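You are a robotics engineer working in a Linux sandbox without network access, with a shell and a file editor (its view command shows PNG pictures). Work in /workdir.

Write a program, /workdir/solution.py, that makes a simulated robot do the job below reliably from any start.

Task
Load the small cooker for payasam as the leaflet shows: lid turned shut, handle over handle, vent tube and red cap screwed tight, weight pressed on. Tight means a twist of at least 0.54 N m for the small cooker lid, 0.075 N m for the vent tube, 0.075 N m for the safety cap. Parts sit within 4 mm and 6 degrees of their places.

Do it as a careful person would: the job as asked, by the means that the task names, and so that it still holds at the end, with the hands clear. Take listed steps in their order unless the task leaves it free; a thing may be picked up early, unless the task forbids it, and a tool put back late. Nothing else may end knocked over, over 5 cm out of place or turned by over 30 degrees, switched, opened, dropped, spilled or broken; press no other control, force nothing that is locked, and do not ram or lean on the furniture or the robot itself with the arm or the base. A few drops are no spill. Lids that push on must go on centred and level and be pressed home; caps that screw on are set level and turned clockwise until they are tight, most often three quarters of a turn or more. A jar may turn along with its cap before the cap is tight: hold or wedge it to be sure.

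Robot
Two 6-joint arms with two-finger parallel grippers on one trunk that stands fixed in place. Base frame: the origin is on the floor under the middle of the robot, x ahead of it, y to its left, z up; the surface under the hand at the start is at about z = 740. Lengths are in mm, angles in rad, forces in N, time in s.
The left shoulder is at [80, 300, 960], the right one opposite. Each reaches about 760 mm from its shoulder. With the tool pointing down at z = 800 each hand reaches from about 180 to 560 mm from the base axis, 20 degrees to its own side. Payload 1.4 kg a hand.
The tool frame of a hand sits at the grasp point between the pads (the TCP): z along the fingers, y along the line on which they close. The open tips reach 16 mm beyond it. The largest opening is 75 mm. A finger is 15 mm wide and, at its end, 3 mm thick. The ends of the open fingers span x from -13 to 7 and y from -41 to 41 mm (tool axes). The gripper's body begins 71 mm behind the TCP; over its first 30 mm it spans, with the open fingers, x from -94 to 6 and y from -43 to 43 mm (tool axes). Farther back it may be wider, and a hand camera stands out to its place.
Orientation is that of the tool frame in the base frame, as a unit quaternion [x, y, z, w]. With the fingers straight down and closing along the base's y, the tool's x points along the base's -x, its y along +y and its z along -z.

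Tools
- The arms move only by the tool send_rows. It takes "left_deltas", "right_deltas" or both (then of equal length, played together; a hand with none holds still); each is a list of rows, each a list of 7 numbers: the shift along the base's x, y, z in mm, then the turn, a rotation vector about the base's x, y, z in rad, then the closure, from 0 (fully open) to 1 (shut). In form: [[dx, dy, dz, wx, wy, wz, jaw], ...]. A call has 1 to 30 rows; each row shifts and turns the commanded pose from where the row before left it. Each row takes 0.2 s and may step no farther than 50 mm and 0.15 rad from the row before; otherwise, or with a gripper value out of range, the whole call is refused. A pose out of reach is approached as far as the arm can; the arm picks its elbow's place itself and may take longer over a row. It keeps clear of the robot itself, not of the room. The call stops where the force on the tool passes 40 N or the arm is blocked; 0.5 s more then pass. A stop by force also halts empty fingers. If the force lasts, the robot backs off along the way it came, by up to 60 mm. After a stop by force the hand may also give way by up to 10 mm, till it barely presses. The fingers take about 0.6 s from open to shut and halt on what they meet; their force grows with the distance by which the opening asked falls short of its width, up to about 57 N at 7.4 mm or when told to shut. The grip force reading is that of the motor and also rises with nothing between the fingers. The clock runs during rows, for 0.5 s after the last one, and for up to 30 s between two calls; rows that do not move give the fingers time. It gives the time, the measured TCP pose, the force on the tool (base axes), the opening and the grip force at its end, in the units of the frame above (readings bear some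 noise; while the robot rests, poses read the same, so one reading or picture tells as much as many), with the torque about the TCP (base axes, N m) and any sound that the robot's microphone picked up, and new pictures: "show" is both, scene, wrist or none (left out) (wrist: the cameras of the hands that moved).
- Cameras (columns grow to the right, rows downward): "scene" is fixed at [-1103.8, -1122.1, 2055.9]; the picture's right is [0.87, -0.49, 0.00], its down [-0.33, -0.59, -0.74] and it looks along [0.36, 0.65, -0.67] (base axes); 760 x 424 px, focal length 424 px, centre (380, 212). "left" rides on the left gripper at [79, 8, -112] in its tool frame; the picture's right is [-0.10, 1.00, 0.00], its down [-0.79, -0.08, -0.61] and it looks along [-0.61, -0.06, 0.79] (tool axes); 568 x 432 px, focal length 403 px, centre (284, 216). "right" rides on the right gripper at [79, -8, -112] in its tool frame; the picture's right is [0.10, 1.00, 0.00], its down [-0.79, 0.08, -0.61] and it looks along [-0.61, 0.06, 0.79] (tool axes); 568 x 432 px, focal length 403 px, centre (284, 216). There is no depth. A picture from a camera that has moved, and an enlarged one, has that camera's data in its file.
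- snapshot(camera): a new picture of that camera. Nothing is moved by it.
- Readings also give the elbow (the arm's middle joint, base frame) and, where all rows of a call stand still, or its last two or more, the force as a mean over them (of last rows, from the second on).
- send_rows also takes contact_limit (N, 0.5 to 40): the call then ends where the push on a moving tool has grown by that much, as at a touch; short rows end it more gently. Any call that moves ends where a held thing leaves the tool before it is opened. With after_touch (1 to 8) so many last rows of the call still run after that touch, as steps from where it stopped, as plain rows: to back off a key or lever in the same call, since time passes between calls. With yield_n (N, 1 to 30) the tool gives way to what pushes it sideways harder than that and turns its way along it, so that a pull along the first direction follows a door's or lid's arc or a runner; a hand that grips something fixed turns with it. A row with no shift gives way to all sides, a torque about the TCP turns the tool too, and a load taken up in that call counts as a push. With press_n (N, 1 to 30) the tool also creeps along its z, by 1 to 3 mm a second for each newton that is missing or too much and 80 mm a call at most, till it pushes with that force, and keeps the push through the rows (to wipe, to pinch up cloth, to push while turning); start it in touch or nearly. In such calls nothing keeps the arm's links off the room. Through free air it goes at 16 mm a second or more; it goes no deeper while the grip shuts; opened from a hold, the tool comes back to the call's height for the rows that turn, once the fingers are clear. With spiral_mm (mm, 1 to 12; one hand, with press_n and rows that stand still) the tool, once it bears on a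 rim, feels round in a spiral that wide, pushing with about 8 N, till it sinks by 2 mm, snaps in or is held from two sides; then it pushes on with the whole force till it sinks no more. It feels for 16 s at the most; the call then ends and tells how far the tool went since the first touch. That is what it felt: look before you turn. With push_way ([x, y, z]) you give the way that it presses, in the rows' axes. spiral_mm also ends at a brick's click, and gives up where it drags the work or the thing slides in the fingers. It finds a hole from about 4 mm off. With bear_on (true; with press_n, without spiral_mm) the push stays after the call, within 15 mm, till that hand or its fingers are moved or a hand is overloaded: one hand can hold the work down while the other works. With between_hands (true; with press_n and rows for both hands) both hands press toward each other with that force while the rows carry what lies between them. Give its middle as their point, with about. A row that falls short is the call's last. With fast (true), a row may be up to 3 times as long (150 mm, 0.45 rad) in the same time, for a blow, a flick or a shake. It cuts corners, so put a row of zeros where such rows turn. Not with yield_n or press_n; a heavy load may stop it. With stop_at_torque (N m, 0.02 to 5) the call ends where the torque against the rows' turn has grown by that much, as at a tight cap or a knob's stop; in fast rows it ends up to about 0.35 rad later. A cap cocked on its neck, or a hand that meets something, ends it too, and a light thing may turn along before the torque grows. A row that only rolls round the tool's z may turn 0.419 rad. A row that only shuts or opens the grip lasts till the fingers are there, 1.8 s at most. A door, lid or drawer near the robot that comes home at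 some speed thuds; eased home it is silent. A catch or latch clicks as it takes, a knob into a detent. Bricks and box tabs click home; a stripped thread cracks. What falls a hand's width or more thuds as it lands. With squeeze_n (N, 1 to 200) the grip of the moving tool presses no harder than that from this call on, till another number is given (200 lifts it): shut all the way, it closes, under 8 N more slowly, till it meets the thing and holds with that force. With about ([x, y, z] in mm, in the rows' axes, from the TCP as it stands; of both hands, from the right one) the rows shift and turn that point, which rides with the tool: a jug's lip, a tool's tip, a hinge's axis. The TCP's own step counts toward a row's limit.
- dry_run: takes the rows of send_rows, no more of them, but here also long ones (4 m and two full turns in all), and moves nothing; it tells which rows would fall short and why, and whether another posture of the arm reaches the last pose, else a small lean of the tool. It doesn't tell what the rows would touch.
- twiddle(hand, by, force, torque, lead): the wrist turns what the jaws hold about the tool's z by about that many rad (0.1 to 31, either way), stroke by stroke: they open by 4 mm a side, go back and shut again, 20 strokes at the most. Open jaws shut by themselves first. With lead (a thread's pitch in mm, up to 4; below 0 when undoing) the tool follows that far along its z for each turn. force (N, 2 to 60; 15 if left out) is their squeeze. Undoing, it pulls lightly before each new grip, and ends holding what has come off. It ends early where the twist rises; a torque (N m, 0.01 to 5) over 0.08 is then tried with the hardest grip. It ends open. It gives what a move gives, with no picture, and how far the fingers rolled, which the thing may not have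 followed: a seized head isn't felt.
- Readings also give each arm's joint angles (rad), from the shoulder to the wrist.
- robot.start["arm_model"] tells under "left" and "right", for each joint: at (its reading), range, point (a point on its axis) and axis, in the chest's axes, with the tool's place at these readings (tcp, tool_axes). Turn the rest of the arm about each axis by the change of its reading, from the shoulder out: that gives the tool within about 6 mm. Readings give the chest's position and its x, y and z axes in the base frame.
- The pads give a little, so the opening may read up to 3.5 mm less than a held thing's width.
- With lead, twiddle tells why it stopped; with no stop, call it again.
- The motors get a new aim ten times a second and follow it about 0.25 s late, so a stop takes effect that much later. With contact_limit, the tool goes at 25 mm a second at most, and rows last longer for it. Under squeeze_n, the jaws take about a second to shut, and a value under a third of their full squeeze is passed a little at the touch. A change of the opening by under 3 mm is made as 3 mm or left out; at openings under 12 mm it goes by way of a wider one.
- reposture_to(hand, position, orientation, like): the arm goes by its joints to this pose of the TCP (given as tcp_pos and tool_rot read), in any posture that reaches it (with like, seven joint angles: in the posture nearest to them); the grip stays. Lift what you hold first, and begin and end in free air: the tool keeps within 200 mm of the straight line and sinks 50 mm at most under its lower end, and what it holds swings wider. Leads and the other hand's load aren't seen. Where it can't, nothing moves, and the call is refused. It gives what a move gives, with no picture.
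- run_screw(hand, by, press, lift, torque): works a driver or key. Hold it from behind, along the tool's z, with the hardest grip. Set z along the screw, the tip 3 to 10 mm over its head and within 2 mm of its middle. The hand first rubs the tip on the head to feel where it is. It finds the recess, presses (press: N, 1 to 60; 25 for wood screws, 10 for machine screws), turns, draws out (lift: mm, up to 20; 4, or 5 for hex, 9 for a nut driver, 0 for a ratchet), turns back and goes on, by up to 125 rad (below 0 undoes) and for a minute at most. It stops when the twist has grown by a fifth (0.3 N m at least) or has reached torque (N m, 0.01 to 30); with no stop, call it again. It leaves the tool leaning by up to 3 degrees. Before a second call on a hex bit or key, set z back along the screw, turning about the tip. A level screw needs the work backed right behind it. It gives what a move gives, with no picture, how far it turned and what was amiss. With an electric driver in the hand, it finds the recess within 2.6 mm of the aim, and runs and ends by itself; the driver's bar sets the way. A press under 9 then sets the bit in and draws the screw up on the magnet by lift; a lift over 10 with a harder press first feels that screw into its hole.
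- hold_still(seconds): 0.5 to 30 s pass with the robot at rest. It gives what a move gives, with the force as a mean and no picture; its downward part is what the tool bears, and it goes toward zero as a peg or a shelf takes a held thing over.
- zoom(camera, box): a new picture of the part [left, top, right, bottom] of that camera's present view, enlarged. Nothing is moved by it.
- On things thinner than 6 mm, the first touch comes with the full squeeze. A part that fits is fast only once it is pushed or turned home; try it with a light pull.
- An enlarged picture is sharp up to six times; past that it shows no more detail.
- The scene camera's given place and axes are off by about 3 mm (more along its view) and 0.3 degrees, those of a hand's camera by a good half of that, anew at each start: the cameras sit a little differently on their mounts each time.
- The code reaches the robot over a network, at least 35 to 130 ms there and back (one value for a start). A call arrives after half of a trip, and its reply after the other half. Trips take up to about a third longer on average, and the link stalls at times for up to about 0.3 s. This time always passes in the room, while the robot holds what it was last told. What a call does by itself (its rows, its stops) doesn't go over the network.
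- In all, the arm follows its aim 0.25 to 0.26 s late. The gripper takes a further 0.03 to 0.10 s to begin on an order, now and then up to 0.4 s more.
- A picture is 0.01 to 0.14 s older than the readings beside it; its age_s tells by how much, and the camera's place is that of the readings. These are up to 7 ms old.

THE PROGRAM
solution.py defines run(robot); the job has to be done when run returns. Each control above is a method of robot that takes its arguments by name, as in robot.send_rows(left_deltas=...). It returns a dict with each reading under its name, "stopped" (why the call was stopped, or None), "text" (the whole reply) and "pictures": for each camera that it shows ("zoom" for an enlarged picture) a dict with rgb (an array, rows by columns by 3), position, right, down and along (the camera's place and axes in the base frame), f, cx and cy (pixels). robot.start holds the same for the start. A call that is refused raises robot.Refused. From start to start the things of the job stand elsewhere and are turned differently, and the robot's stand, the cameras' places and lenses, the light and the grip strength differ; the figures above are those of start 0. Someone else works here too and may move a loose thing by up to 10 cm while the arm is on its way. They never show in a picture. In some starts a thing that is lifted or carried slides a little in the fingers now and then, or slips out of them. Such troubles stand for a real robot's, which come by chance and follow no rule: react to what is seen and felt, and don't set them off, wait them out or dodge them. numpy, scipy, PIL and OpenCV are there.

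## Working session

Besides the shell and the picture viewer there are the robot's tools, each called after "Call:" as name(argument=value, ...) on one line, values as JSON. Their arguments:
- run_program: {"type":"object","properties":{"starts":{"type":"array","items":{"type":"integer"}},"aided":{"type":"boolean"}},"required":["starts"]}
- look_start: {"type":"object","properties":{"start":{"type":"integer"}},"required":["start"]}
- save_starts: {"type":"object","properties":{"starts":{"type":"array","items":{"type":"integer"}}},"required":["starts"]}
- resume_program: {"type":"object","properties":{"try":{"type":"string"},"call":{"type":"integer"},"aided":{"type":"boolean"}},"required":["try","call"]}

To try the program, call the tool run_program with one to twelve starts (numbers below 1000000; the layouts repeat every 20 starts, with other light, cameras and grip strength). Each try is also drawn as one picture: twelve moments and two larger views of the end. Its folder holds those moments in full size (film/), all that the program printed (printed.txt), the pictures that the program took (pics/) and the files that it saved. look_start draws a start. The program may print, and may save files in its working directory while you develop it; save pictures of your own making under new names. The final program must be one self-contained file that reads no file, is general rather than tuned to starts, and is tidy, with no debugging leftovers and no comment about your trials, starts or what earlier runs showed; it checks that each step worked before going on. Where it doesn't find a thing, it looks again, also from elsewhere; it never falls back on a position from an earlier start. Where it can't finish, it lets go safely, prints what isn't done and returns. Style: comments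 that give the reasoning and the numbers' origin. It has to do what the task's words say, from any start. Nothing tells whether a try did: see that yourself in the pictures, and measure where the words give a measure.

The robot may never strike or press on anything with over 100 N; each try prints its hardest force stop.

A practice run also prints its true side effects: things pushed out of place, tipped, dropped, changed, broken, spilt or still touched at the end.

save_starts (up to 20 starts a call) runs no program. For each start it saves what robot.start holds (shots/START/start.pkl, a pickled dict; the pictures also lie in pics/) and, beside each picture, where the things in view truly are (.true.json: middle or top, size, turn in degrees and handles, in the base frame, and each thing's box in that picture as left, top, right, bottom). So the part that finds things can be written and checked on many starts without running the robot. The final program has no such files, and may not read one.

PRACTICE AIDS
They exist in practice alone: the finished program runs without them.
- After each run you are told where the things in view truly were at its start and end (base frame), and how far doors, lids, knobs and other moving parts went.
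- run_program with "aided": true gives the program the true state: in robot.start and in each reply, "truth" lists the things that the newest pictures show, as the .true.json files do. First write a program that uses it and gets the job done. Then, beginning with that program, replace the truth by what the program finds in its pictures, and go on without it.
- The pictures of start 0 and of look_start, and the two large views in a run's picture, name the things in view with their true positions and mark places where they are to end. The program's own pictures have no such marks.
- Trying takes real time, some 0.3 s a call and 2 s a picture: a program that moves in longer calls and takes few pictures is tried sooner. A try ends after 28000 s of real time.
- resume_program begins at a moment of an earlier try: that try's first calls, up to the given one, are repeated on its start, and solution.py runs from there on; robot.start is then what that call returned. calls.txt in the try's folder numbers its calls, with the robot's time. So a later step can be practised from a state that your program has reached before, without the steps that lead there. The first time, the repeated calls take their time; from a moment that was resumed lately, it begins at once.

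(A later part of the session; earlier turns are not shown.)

View /workdir/pics/scenes0.png

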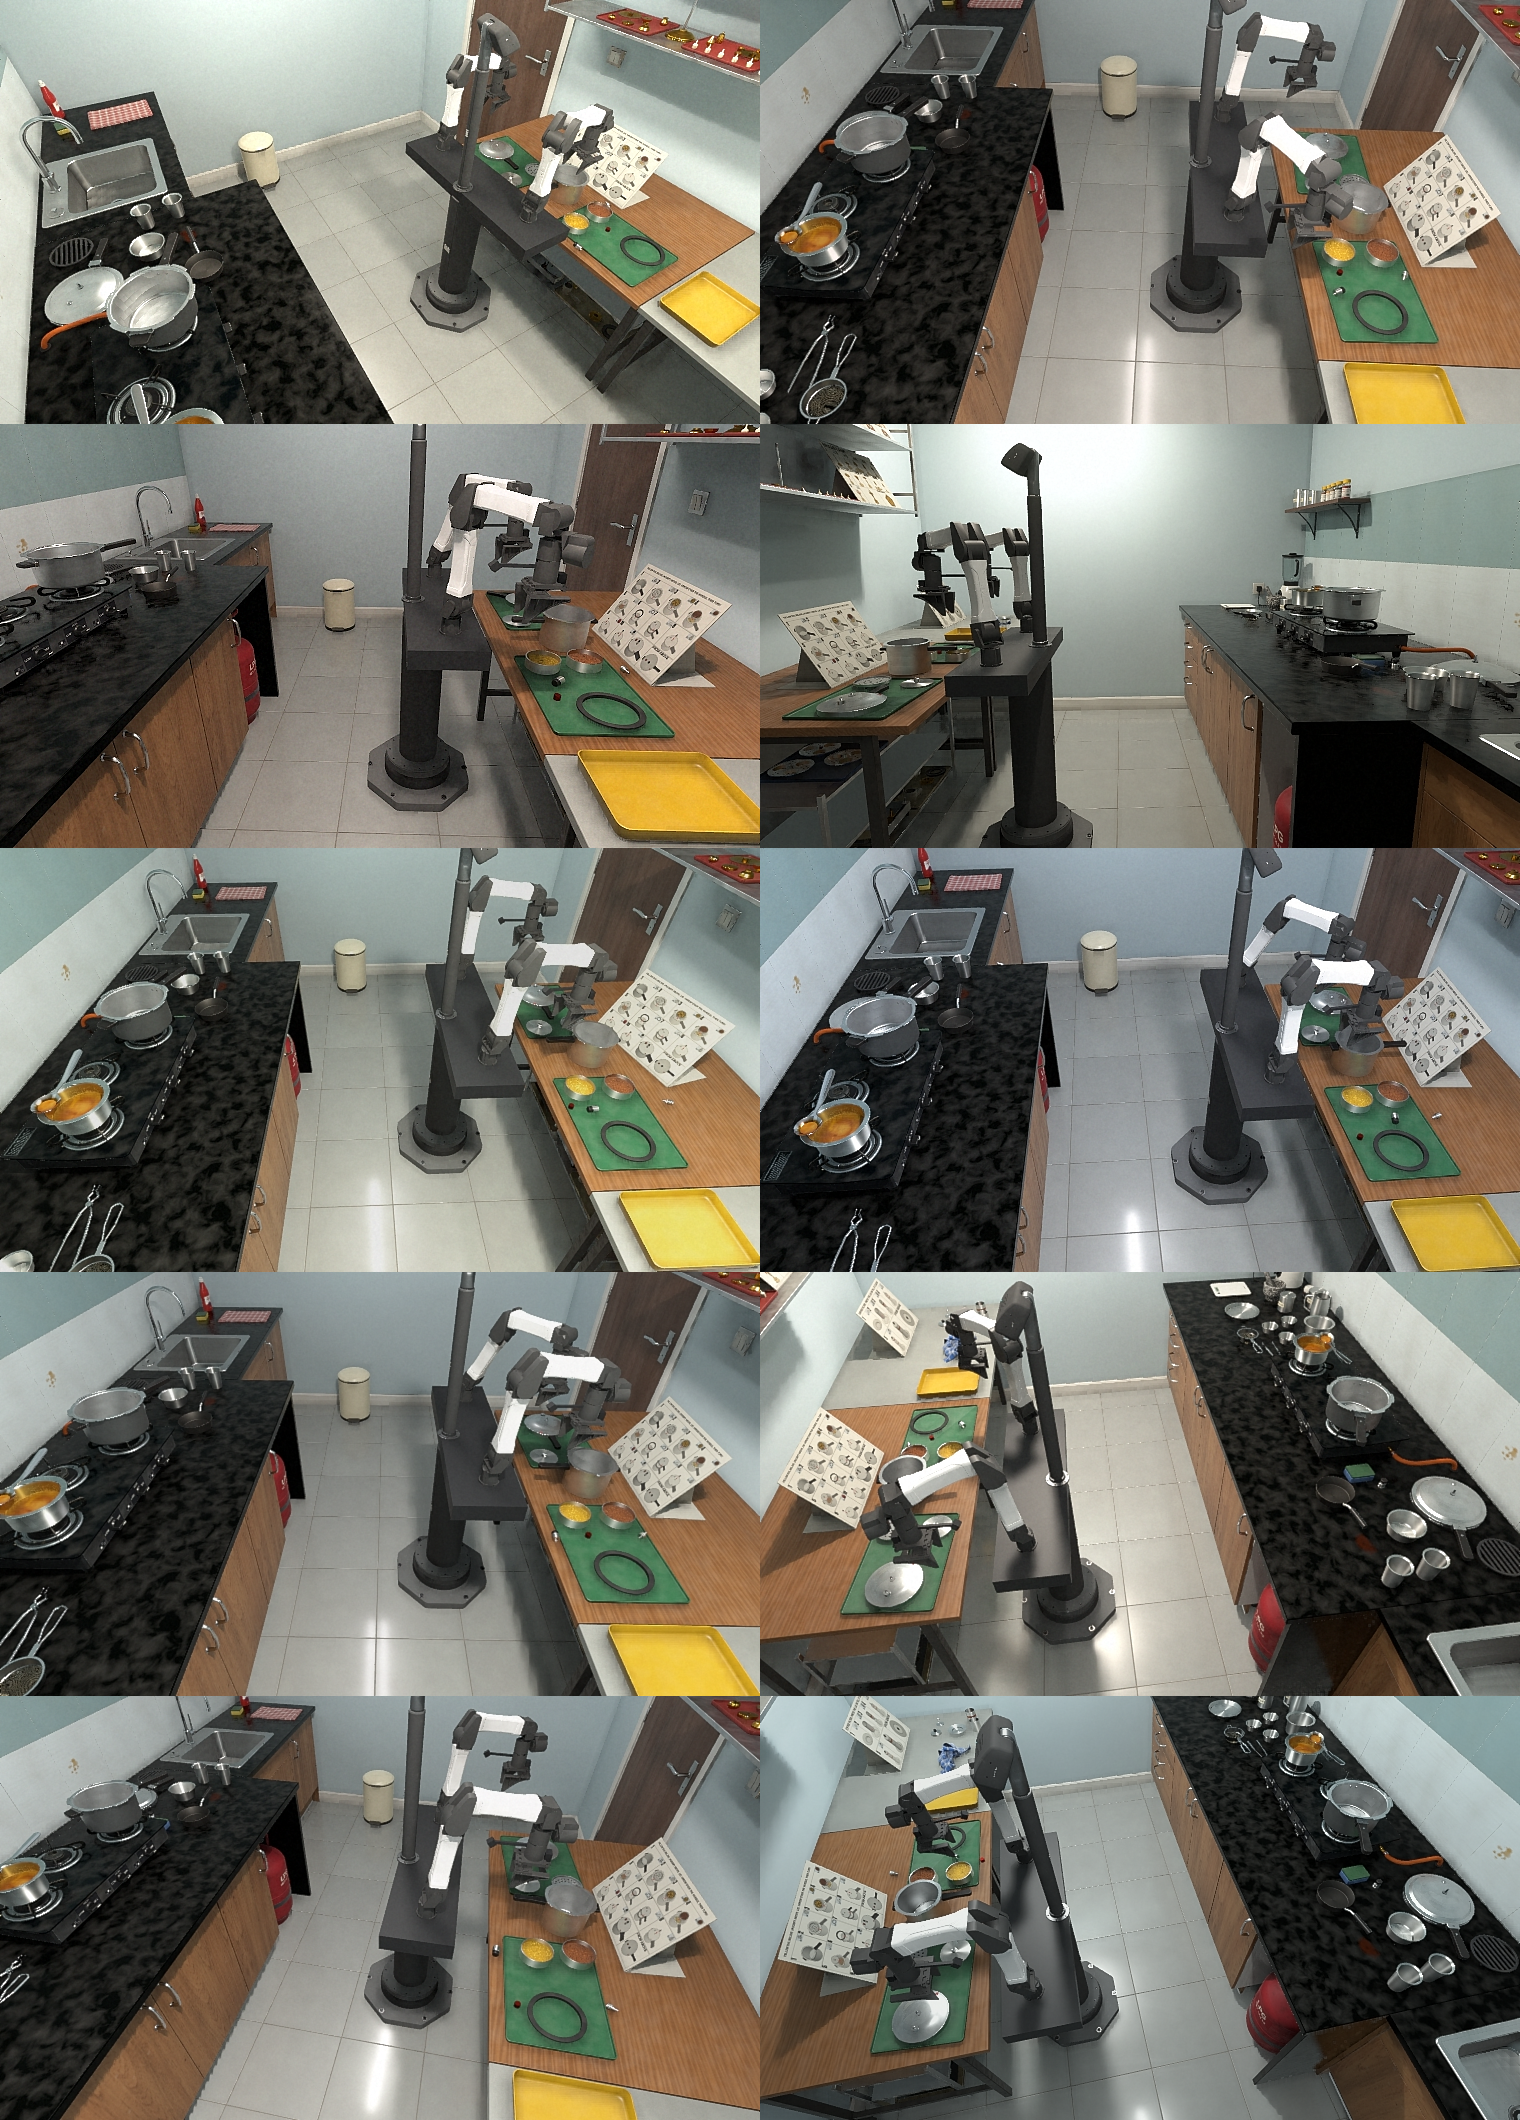

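```bash
cd /workdir; cat runs/003_start0/printed.txt | head -80; cat runs/003_start0/calls.txt; ls -R runs/003_start0
```

```text
['Refused', 'start']
[{'name': 'small cooker', 'centre': [395.0, -180.0, 801.0], 'size': [294.0, 178.0, 122.0], 'yaw': 180.0, 'tilt': 0, 'foot_top_z': [740.0, 862.0]}, {'name': 'cooker grid', 'centre': [454.0, 11.0, 753.0], 'size': [120.0, 120.0, 18.0], 'yaw': 84.0, 'tilt': 0, 'foot_top_z': [744.0, 762.0]}, {'name': 'dal pan', 'centre': [310.0, -365.0, 762.0], 'size': [109.0, 109.0, 36.0], 'yaw': 90.0, 'tilt': 0, 'foot_top_z': [744.0, 780.0]}, {'name': 'jaggery pan', 'centre': [460.0, -365.0, 762.0], 'size': [109.0, 109.0, 36.0], 'yaw': 90.0, 'tilt': 0, 'foot_top_z': [744.0, 780.0]}, {'name': 'pan cover', 'centre': [295.0, 29.0, 757.0], 'size': [112.0, 112.0, 26.0], 'yaw': 84.0, 'tilt': 0, 'foot_top_z': [744.0, 770.0]}, {'name': 'rubber gasket', 'centre': [439.0, -609.0, 749.0], 'size': [170.0, 167.0, 11.0], 'yaw': -110.0, 'tilt': 0, 'foot_top_z': [744.0, 755.0]}, {'name': 'small cooker lid', 'centre': [397.0, 215.0, 769.0], 'size': [284.0, 188.0, 50.0], 'yaw': -96.0, 'tilt': 0, 'foot_top_z': [744.0, 794.0]}, {'name': 'vent tube', 'centre': [561.0, -339.0, 750.0], 'size': [20.0, 20.0, 32.0], 'yaw': 65.0, 'tilt': 90, 'foot_top_z': [740.0, 760.0]}, {'name': 'safety cap', 'centre': [418.0, -455.0, 751.0], 'size': [20.0, 20.0, 15.0], 'yaw': -110.0, 'tilt': 0, 'foot_top_z': [744.0, 759.0]}, {'name': 'whistle weight', 'centre': [222.0, -461.0, 752.0], 'size': [25.0, 25.0, 35.0], 'yaw': 89.0, 'tilt': 90, 'foot_top_z': [740.0, 765.0]}, {'name': 'green tray', 'centre': [390.0, 159.0, 746.0], 'size': [420.0, 300.0, 12.0], 'yaw': -96.0, 'tilt': 0, 'foot_top_z': [740.0, 752.0]}, {'name': 'green tray', 'centre': [385.0, -505.0, 746.0], 'size': [420.0, 300.0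, 12.0], 'yaw': -90.0, 'tilt': 0, 'foot_top_z': [740.0, 752.0]}, {'name': 'cooker leaflet', 'centre': [702.0, -187.0, 873.0], 'size': [420.0, 193.0, 265.0], 'yaw': -93.0, 'tilt': 0, 'foot_top_z': [740.0, 1005.0]}]
time: 1.2
left_tcp_pos: [307.6, 301.0, 1010.3]
left_tool_rot: [0.002, 1.0, 0.003, 0.002]
left_contact_force: [-0.3, 0.1, -0.5]
left_ft_torque: [0.04, 0.02, 0.02]
left_gripper_width: 75.0
left_gripper_force: 0.0
left_joint angles: [0.0, 0.077, 0.0, 1.625, 1.436, 1.576, -0.003]
left_elbow: [99.9, 299.9, 1223.0]
right_tcp_pos: [391.0, -222.9, 1008.9]
right_tool_rot: [-0.004, 1.0, 0.004, 0.004]
right_contact_force: [-1.5, -0.9, -0.5]
right_ft_torque: [0.02, 0.03, 0.05]
right_gripper_width: 75.0
right_gripper_force: 0.0
right_joint angles: [0.201, 0.445, 0.0, 1.161, 1.525, 1.564, 0.194]
right_elbow: [190.9, -273.0, 1198.0]
right hand out of reach, approached as far as the arm can: row 3 (row 3: joint 4 at its end (1 is at the shoulder); short by 18.0 mm and 0.0 rad)
right joints allow a turn about the tool's z of: [1.92, -2.269]
chest position: [-0.0, 0.1, 960.0]
chest axes: [[1.0, 0.0, 0.0], [0.0, 1.0, 0.0], [0.0, 0.0, 1.0]]
{'position': array([ 312.3, -231.8, 1120.3]), 'right': array([-0.1053,  0.9945,  0.0089]), 'down': array([0.7826, 0.0773, 0.6177]), 'along': array([ 0.6135,  0.0719, -0.7864]), 'f': 402.7, 'cx': 284.0, 'cy': 216.0, 'age_s': 0.029, 'rgb': (432, 568, 3)}
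time: 2.2
left_tcp_pos: [307.6, 300.9, 1010.3]
left_tool_rot: [0.002, 1.0, 0.003, 0.002]
left_contact_force: [0.2, 0.0, -0.3]
left_ft_torque: [0.02, -0.02, 0.04]
left_gripper_width: 75.0
left_gripper_force: 0.2
left_joint angles: [0.0, 0.077, 0.0, 1.625, 1.436, 1.576, -0.003]
left_elbow: [99.9, 299.9, 1223.0]
right_tcp_pos: [428.9, -221.9, 979.6]
right_tool_rot: [0.002, 0.999, 0.003, 0.05]
right_contact_force: [-3.2, 0.1, -1.1]
right_ft_torque: [0.0, 0.03, -0.01]
right_gripper_width: 75.0
right_gripper_force: 0.1
right_joint angles: [0.192, 0.497, 0.0, 1.189, 1.356, 1.583, 0.194]
right_elbow: [202.9, -272.2, 1192.0]
right joints allow a turn about the tool's z of: [1.92, -2.269]
chest position: [-0.0, 0.1, 960.0]
chest axes: [[1.0, 0.0, 0.0], [0.0, 1.0, 0.0], [0.0, 0.0, 1.0]]
{'position': array([ 340.3, -229.8, 1083.2]), 'right': array([-0.0949,  0.9955, -0.0019]), 'down': array([0.7247, 0.0704, 0.6855]), 'along': array([ 0.6825,  0.0638, -0.7281]), 'f': 1242.8, 'cx': 567.9, 'cy': 666.5, 'age_s': 0.043, 'rgb': (432, 568, 3)}
{'position': array([ 340.3, -229.8, 1083.3]), 'right': array([-0.0948,  0.9955, -0.0019]), 'down': array([0.7246, 0.0703, 0.6855]), 'along': array([ 0.6826,  0.0637, -0.728 ]), 'f': 1242.8, 'cx': 105.0, 'cy': 666.5, 'age_s': 0.032, 'rgb': (432, 568, 3)}
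{'position': array([ 340.3, -229.8, 1083.3]), 'right': array([-0.0948,  0.9955, -0.0019]), 'down': array([0.7246, 0.0703, 0.6855]), 'along': array([ 0.6826,  0.0636, -0.728 ]), 'f': 1242.8, 'cx': 567.9, 'cy': 327.1, 'age_s': 0.036, 'rgb': (432, 568, 3)}
{'position': array([ 340.3, -229.8, 1083.3]), 'right': array([-0.0948,  0.9955, -0.0019]), 'down': array([0.7246, 0.0703, 0.6856]), 'along': array([ 0.6827,  0.0636, -0.728 ]), 'f': 1242.8, 'cx': 105.0, 'cy': 327.1, 'age_s': 0.039, 'rgb': (432, 568, 3)}
time: 3.7
left_tcp_pos: [307.6, 300.9, 1010.3]
left_tool_rot: [0.002, 1.0, 0.003, 0.002]
left_contact_force: [0.4, 0.2, -0.3]
left_ft_torque: [0.0, 0.01, -0.03]
left_gripper_width: 75.0
left_gripper_force: 0.0
left_joint angles: [0.0, 0.077, 0.0, 1.625, 1.436, 1.576, -0.003]
left_elbow: [99.9, 299.9, 1223.0]
right_tcp_pos: [360.3, -222.8, 1047.7]
right_tool_rot: [-0.005, 0.97, 0.003, 0.244]
right_contact_force: [1.4, 1.1, 1.0]
right_ft_torque: [0.04, 0.01, 0.06]
right_gripper_width: 75.0
right_gripper_force: 0.0
right_joint angles: [0.284, -0.108, 0.0, 1.686, 1.086, 1.696, 0.244]
right_elbow: [52.1, -301.9, 1222.0]
right joints allow a turn about the tool's z of: [1.92, -2.443]
chest position: [-0.0, 0.1, 960.0]
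chest axes: [[1.0, 0.0, 0.0], [0.0, 1.0, 0.0], [0.0, 0.0, 1.0]]
time: 4.7
left_tcp_pos: [307.6, 300.9, 1010.3]
left_tool_rot: [0.002, 1.0, 0.003, 0.002]
left_contact_force: [0.3, -0.2, 0.5]
left_ft_torque: [0.02, 0.04, 0.01]
left_gripper_width: 75.0
left_gripper_force: 0.0
left_joint angles: [0.0, 0.077, 0.0, 1.625, 1.436, 1.576, -0.003]
left_elbow: [99.9, 299.9, 1223.0]
right_tcp_pos: [362.0, -221.9, 1098.4]
right_tool_rot: [-0.002, 0.954, 0.005, 0.298]
right_contact_force: [-0.6, -0.1, -1.0]
1 1.2 s send_rows
2 1.2 s zoom
3 2.2 s send_rows
4 2.3 s zoom
5 2.4 s zoom
6 2.5 s zoom
7 2.5 s zoom
8 3.7 s send_rows
9 4.7 s send_rows
runs/003_start0:
calls.txt
film
film.png
pics
printed.txt
solution.py

runs/003_start0/film:
00_0s.png
01_0s.png
02_0s.png
03_0s.png
04_0s.png
05_0s.png
06_5s.png
07_5s.png
08_5s.png
09_5s.png
10_5s.png
11_5s.png

runs/003_start0/pics:
000_left.json
000_left.png
000_right.json
000_right.png
000_scene.json
000_scene.png
001_right.json
001_right.png
002_zoom.json
002_zoom.png
003_right.json
003_right.png
004_zoom.json
004_zoom.png
005_zoom.json
005_zoom.png
006_zoom.json
006_zoom.png
007_zoom.json
007_zoom.png
008_right.json
008_right.png
009_right.json
009_right.png
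```

View /workdir/runs/003_start0/film.png

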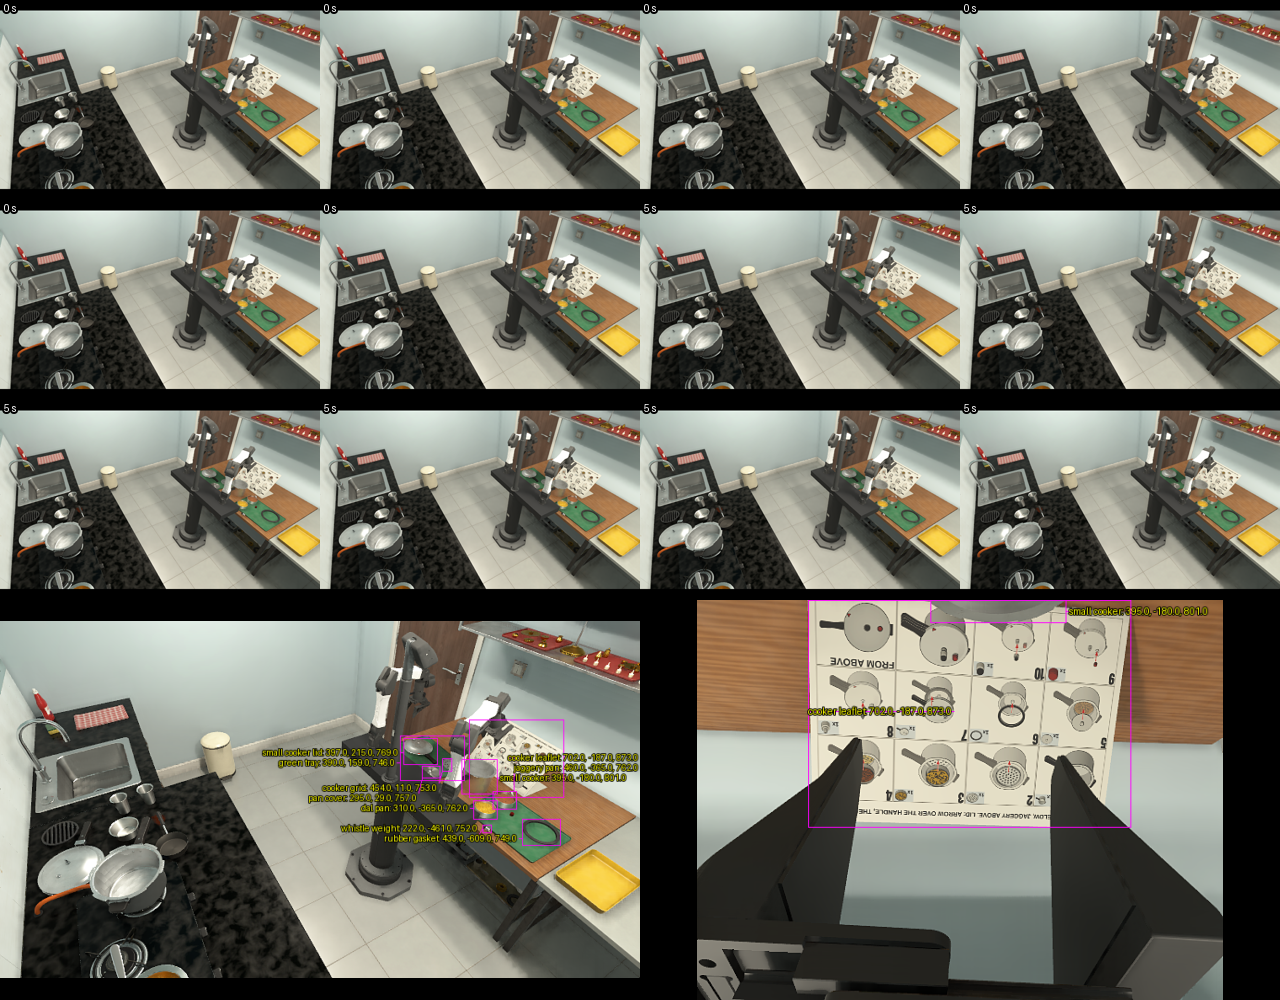

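```bash
cd /workdir; cat > solution.py <<'E'
import numpy as np
from scipy.spatial.transform import Rotation as Rot
from PIL import Image

def run(robot):
    st=robot.start
    p=np.array(st['right_tcp_pos']);R=Rot.from_quat(st['right_tool_rot'])
    def go(pt,Rt,show='wrist'):
        nonlocal p,R
        d=np.array(pt)-p; w=(Rt*R.inv()).as_rotvec()
        n=int(max(np.linalg.norm(d)/40,np.linalg.norm(w)/0.14,1))+1
        r=robot.send_rows(right_deltas=[[*(d/n),*(w/n),0.0]]*n,show=show)
        p=np.array(pt);R=Rt
        print(r['text'])
        return r
    D=Rot.from_quat([0,1,0,0])
    r=go([400,-210,1150],Rot.from_euler('y',-0.6)*D)
    rgb=r['pictures']['right']['rgb']
    W=Image.new('RGB',(568*3,432*3))
    x0,y0,w,h=95,0,126,96
    for i in range(3):
        for j in range(3):
            z=robot.zoom(camera='right',box=[x0+i*w,y0+j*h,x0+(i+1)*w,y0+(j+1)*h])
            W.paste(Image.fromarray(z['pictures']['zoom']['rgb']).resize((568,432)),(568*i,432*j))
    W.rotate(180).save('leaf_a.png')
    r=go([400,-210,1150],Rot.from_euler('y',-0.85)*D)
    for i in range(3):
        for j in range(2):
            z=robot.zoom(camera='right',box=[x0+i*w,y0+j*h,x0+(i+1)*w,y0+(j+1)*h])
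            W.paste(Image.fromarray(z['pictures']['zoom']['rgb']).resize((568,432)),(568*i,432*j))
    W.crop((0,0,568*3,432*2)).rotate(180).save('leaf_b.png')
E
```

```text
(no output)
```

Call:
run_program(starts=[0])

```text
start 0: the program ran to its end; ended at 5 s after 17 calls; force stops 0; side effects: none; picture: runs/004_start0/film.png
truly, at the start (base frame, mm): small cooker middle [395.0, -180.0, 801.0], turned 180.0 degrees; cooker grid middle [454.0, 11.0, 753.0], turned 84.0 degrees; dal pan middle [310.0, -365.0, 762.0], turned 90.0 degrees; jaggery pan middle [460.0, -365.0, 762.0], turned 90.0 degrees; pan cover middle [295.0, 29.0, 757.0], turned 84.0 degrees; rubber gasket middle [439.0, -609.0, 749.0], turned -110.0 degrees; small cooker lid middle [397.0, 215.0, 769.0], turned -96.0 degrees; vent tube middle [561.0, -339.0, 750.0], turned 65.0 degrees; safety cap middle [418.0, -455.0, 751.0], turned -110.0 degrees; whistle weight middle [222.0, -461.0, 752.0], turned 89.0 degrees; green tray middle [390.0, 159.0, 746.0], turned -96.0 degrees; green tray middle [385.0, -505.0, 746.0], turned -90.0 degrees; cooker leaflet middle [702.0, -187.0, 873.0], turned -93.0 degrees
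truly, at the end (base frame, mm): small cooker middle [395.0, -180.0, 801.0], turned 180.0 degrees; cooker grid middle [454.0, 11.0, 753.0], turned 84.0 degrees; dal pan middle [310.0, -365.0, 762.0], turned 90.0 degrees; jaggery pan middle [460.0, -365.0, 762.0], turned 90.0 degrees; pan cover middle [295.0, 29.0, 757.0], turned 84.0 degrees; rubber gasket middle [439.0, -609.0, 749.0], turned -110.0 degrees; small cooker lid middle [397.0, 215.0, 769.0], turned -96.0 degrees; whistle weight middle [222.0, -461.0, 752.0], turned 89.0 degrees; green tray middle [390.0, 159.0, 746.0], turned -96.0 degrees; cooker leaflet middle [702.0, -187.0, 873.0], turned -93.0 degrees
time: 1.6
left_tcp_pos: [307.6, 300.9, 1010.3]
left_tool_rot: [0.002, 1.0, 0.003, 0.002]
left_contact_force: [-0.2, 0.2, -0.5]
left_ft_torque: [0.04, 0.03, 0.02]
left_gripper_width: 75.0
left_gripper_force: 0.0
left_joint angles: [0.0, 0.077, 0.0, 1.625, 1.436, 1.576, -0.003]
left_elbow: [99.9, 299.9, 1223.0]
right_tcp_pos: [398.6, -210.4, 1148.6]
right_tool_rot: [-0.001, 0.957, 0.0, 0.291]
right_contact_force: [-1.1, -1.1, -1.8]
right_ft_torque: [0.02, 0.07, 0.05]
right_gripper_width: 75.0
right_gripper_force: 0.0
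right_joint angles: [0.307, 0.133, 0.0, 1.033, 1.407, 1.742, 0.257]
right_elbow: [111.9, -283.0, 1222.0]
right joints allow a turn about the tool's z of: [1.745, -2.443]
chest position: [-0.0, 0.1, 960.0]
chest axes: [[1.0, 0.0, 0.0], [0.0, 1.0, 0.0], [0.0, 0.0, 1.0]]
time: 4.6
left_tcp_pos: [307.6, 300.9, 1010.3]
left_tool_rot: [0.002, 1.0, 0.003, 0.002]
left_contact_force: [0.2, 0.0, -0.3]
left_ft_torque: [0.02, -0.02, 0.04]
left_gripper_width: 75.0
left_gripper_force: 0.2
left_joint angles: [0.0, 0.077, 0.0, 1.625, 1.436, 1.576, -0.003]
left_elbow: [99.9, 299.9, 1223.0]
right_tcp_pos: [398.9, -209.7, 1148.9]
right_tool_rot: [0.001, 0.913, 0.004, 0.408]
right_contact_force: [0.9, 0.8, 1.7]
right_ft_torque: [-0.01, 0.04, 0.01]
right_gripper_width: 75.0
right_gripper_force: 0.1
right_joint angles: [0.349, -0.131, 0.0, 1.438, 1.023, 1.822, 0.243]
right_elbow: [45.9, -305.2, 1222.0]
right joints allow a turn about the tool's z of: [1.745, -2.443]
chest position: [-0.0, 0.1, 960.0]
chest axes: [[1.0, 0.0, 0.0], [0.0, 1.0, 0.0], [0.0, 0.0, 1.0]]
```

```bash
cd /workdir; ls runs/004_start0
```

```text
calls.txt
film
film.png
leaf_a.png
leaf_b.png
pics
printed.txt
solution.py
```

View /workdir/runs/004_start0/leaf_a.png

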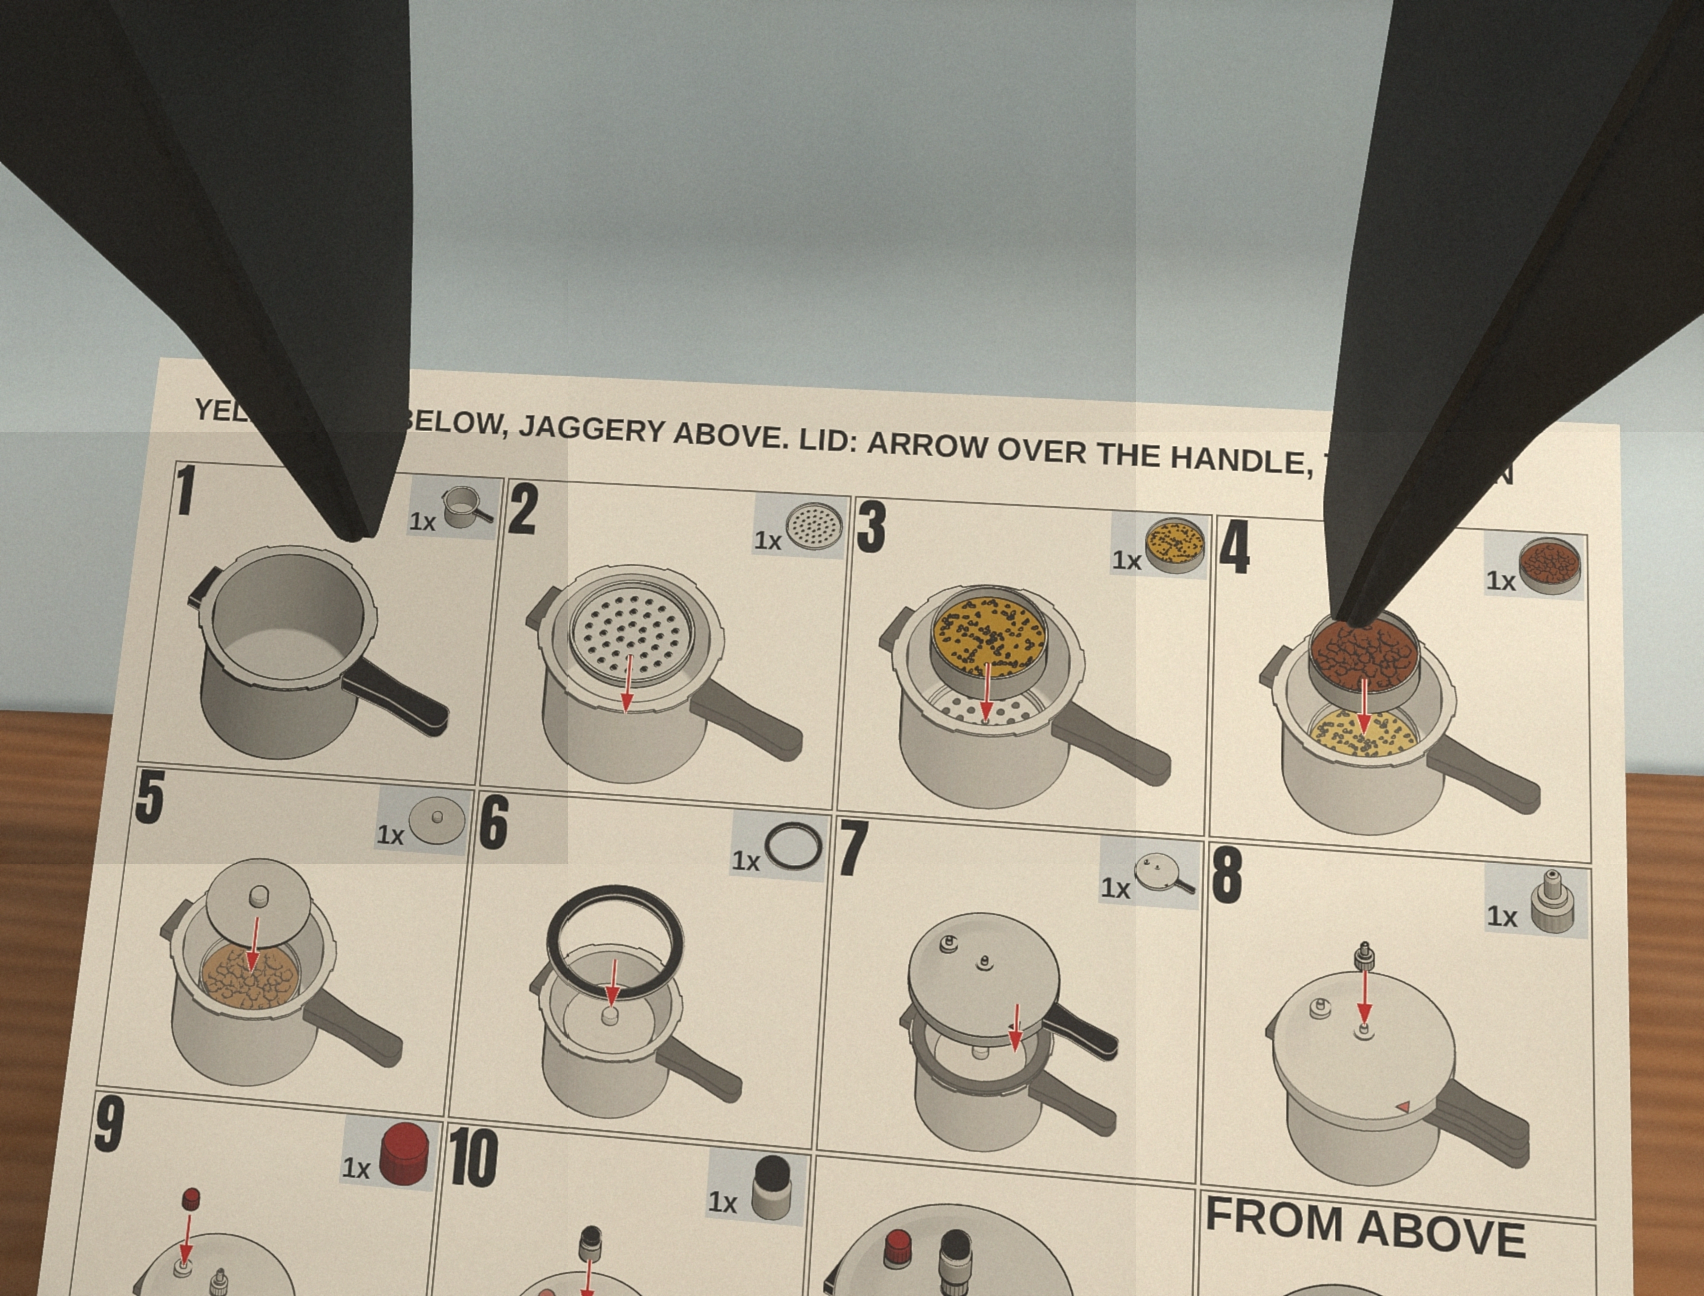

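View /workdir/runs/004_start0/leaf_b.png

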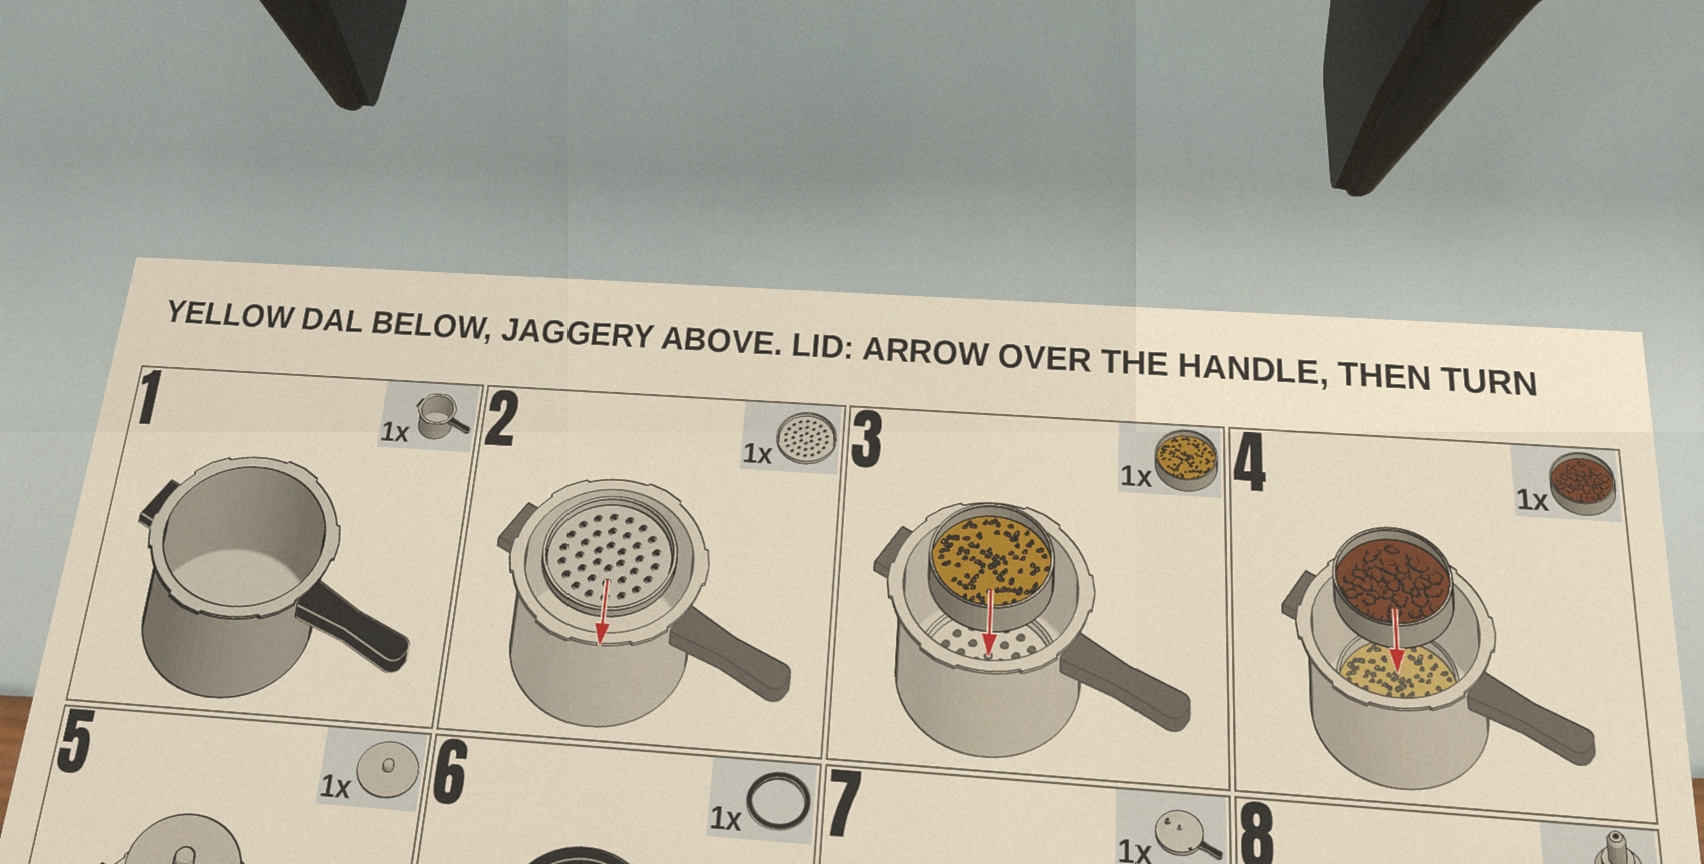

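```bash
cd /workdir; python3 - <<'E'
from PIL import Image
W=Image.new('RGB',(568*2,432*2))
for i,n in enumerate(['004','005','006','007']):
    W.paste(Image.open(f'runs/003_start0/pics/{n}_zoom.png'),((i%2)*568,(i//2)*432))
W.rotate(180).save('pics/a.png')
W=Image.new('RGB',(568*4,432*5))
for s in range(10):
    for k,h in enumerate(['left','right']):
        W.paste(Image.open(f'shots/{s}/pics/000_{h}.png').rotate(180),(((s%2)*2+k)*568,(s//2)*432))
W.resize((1704,1620)).save('pics/b.png')
E
```

```text
(no output)
```

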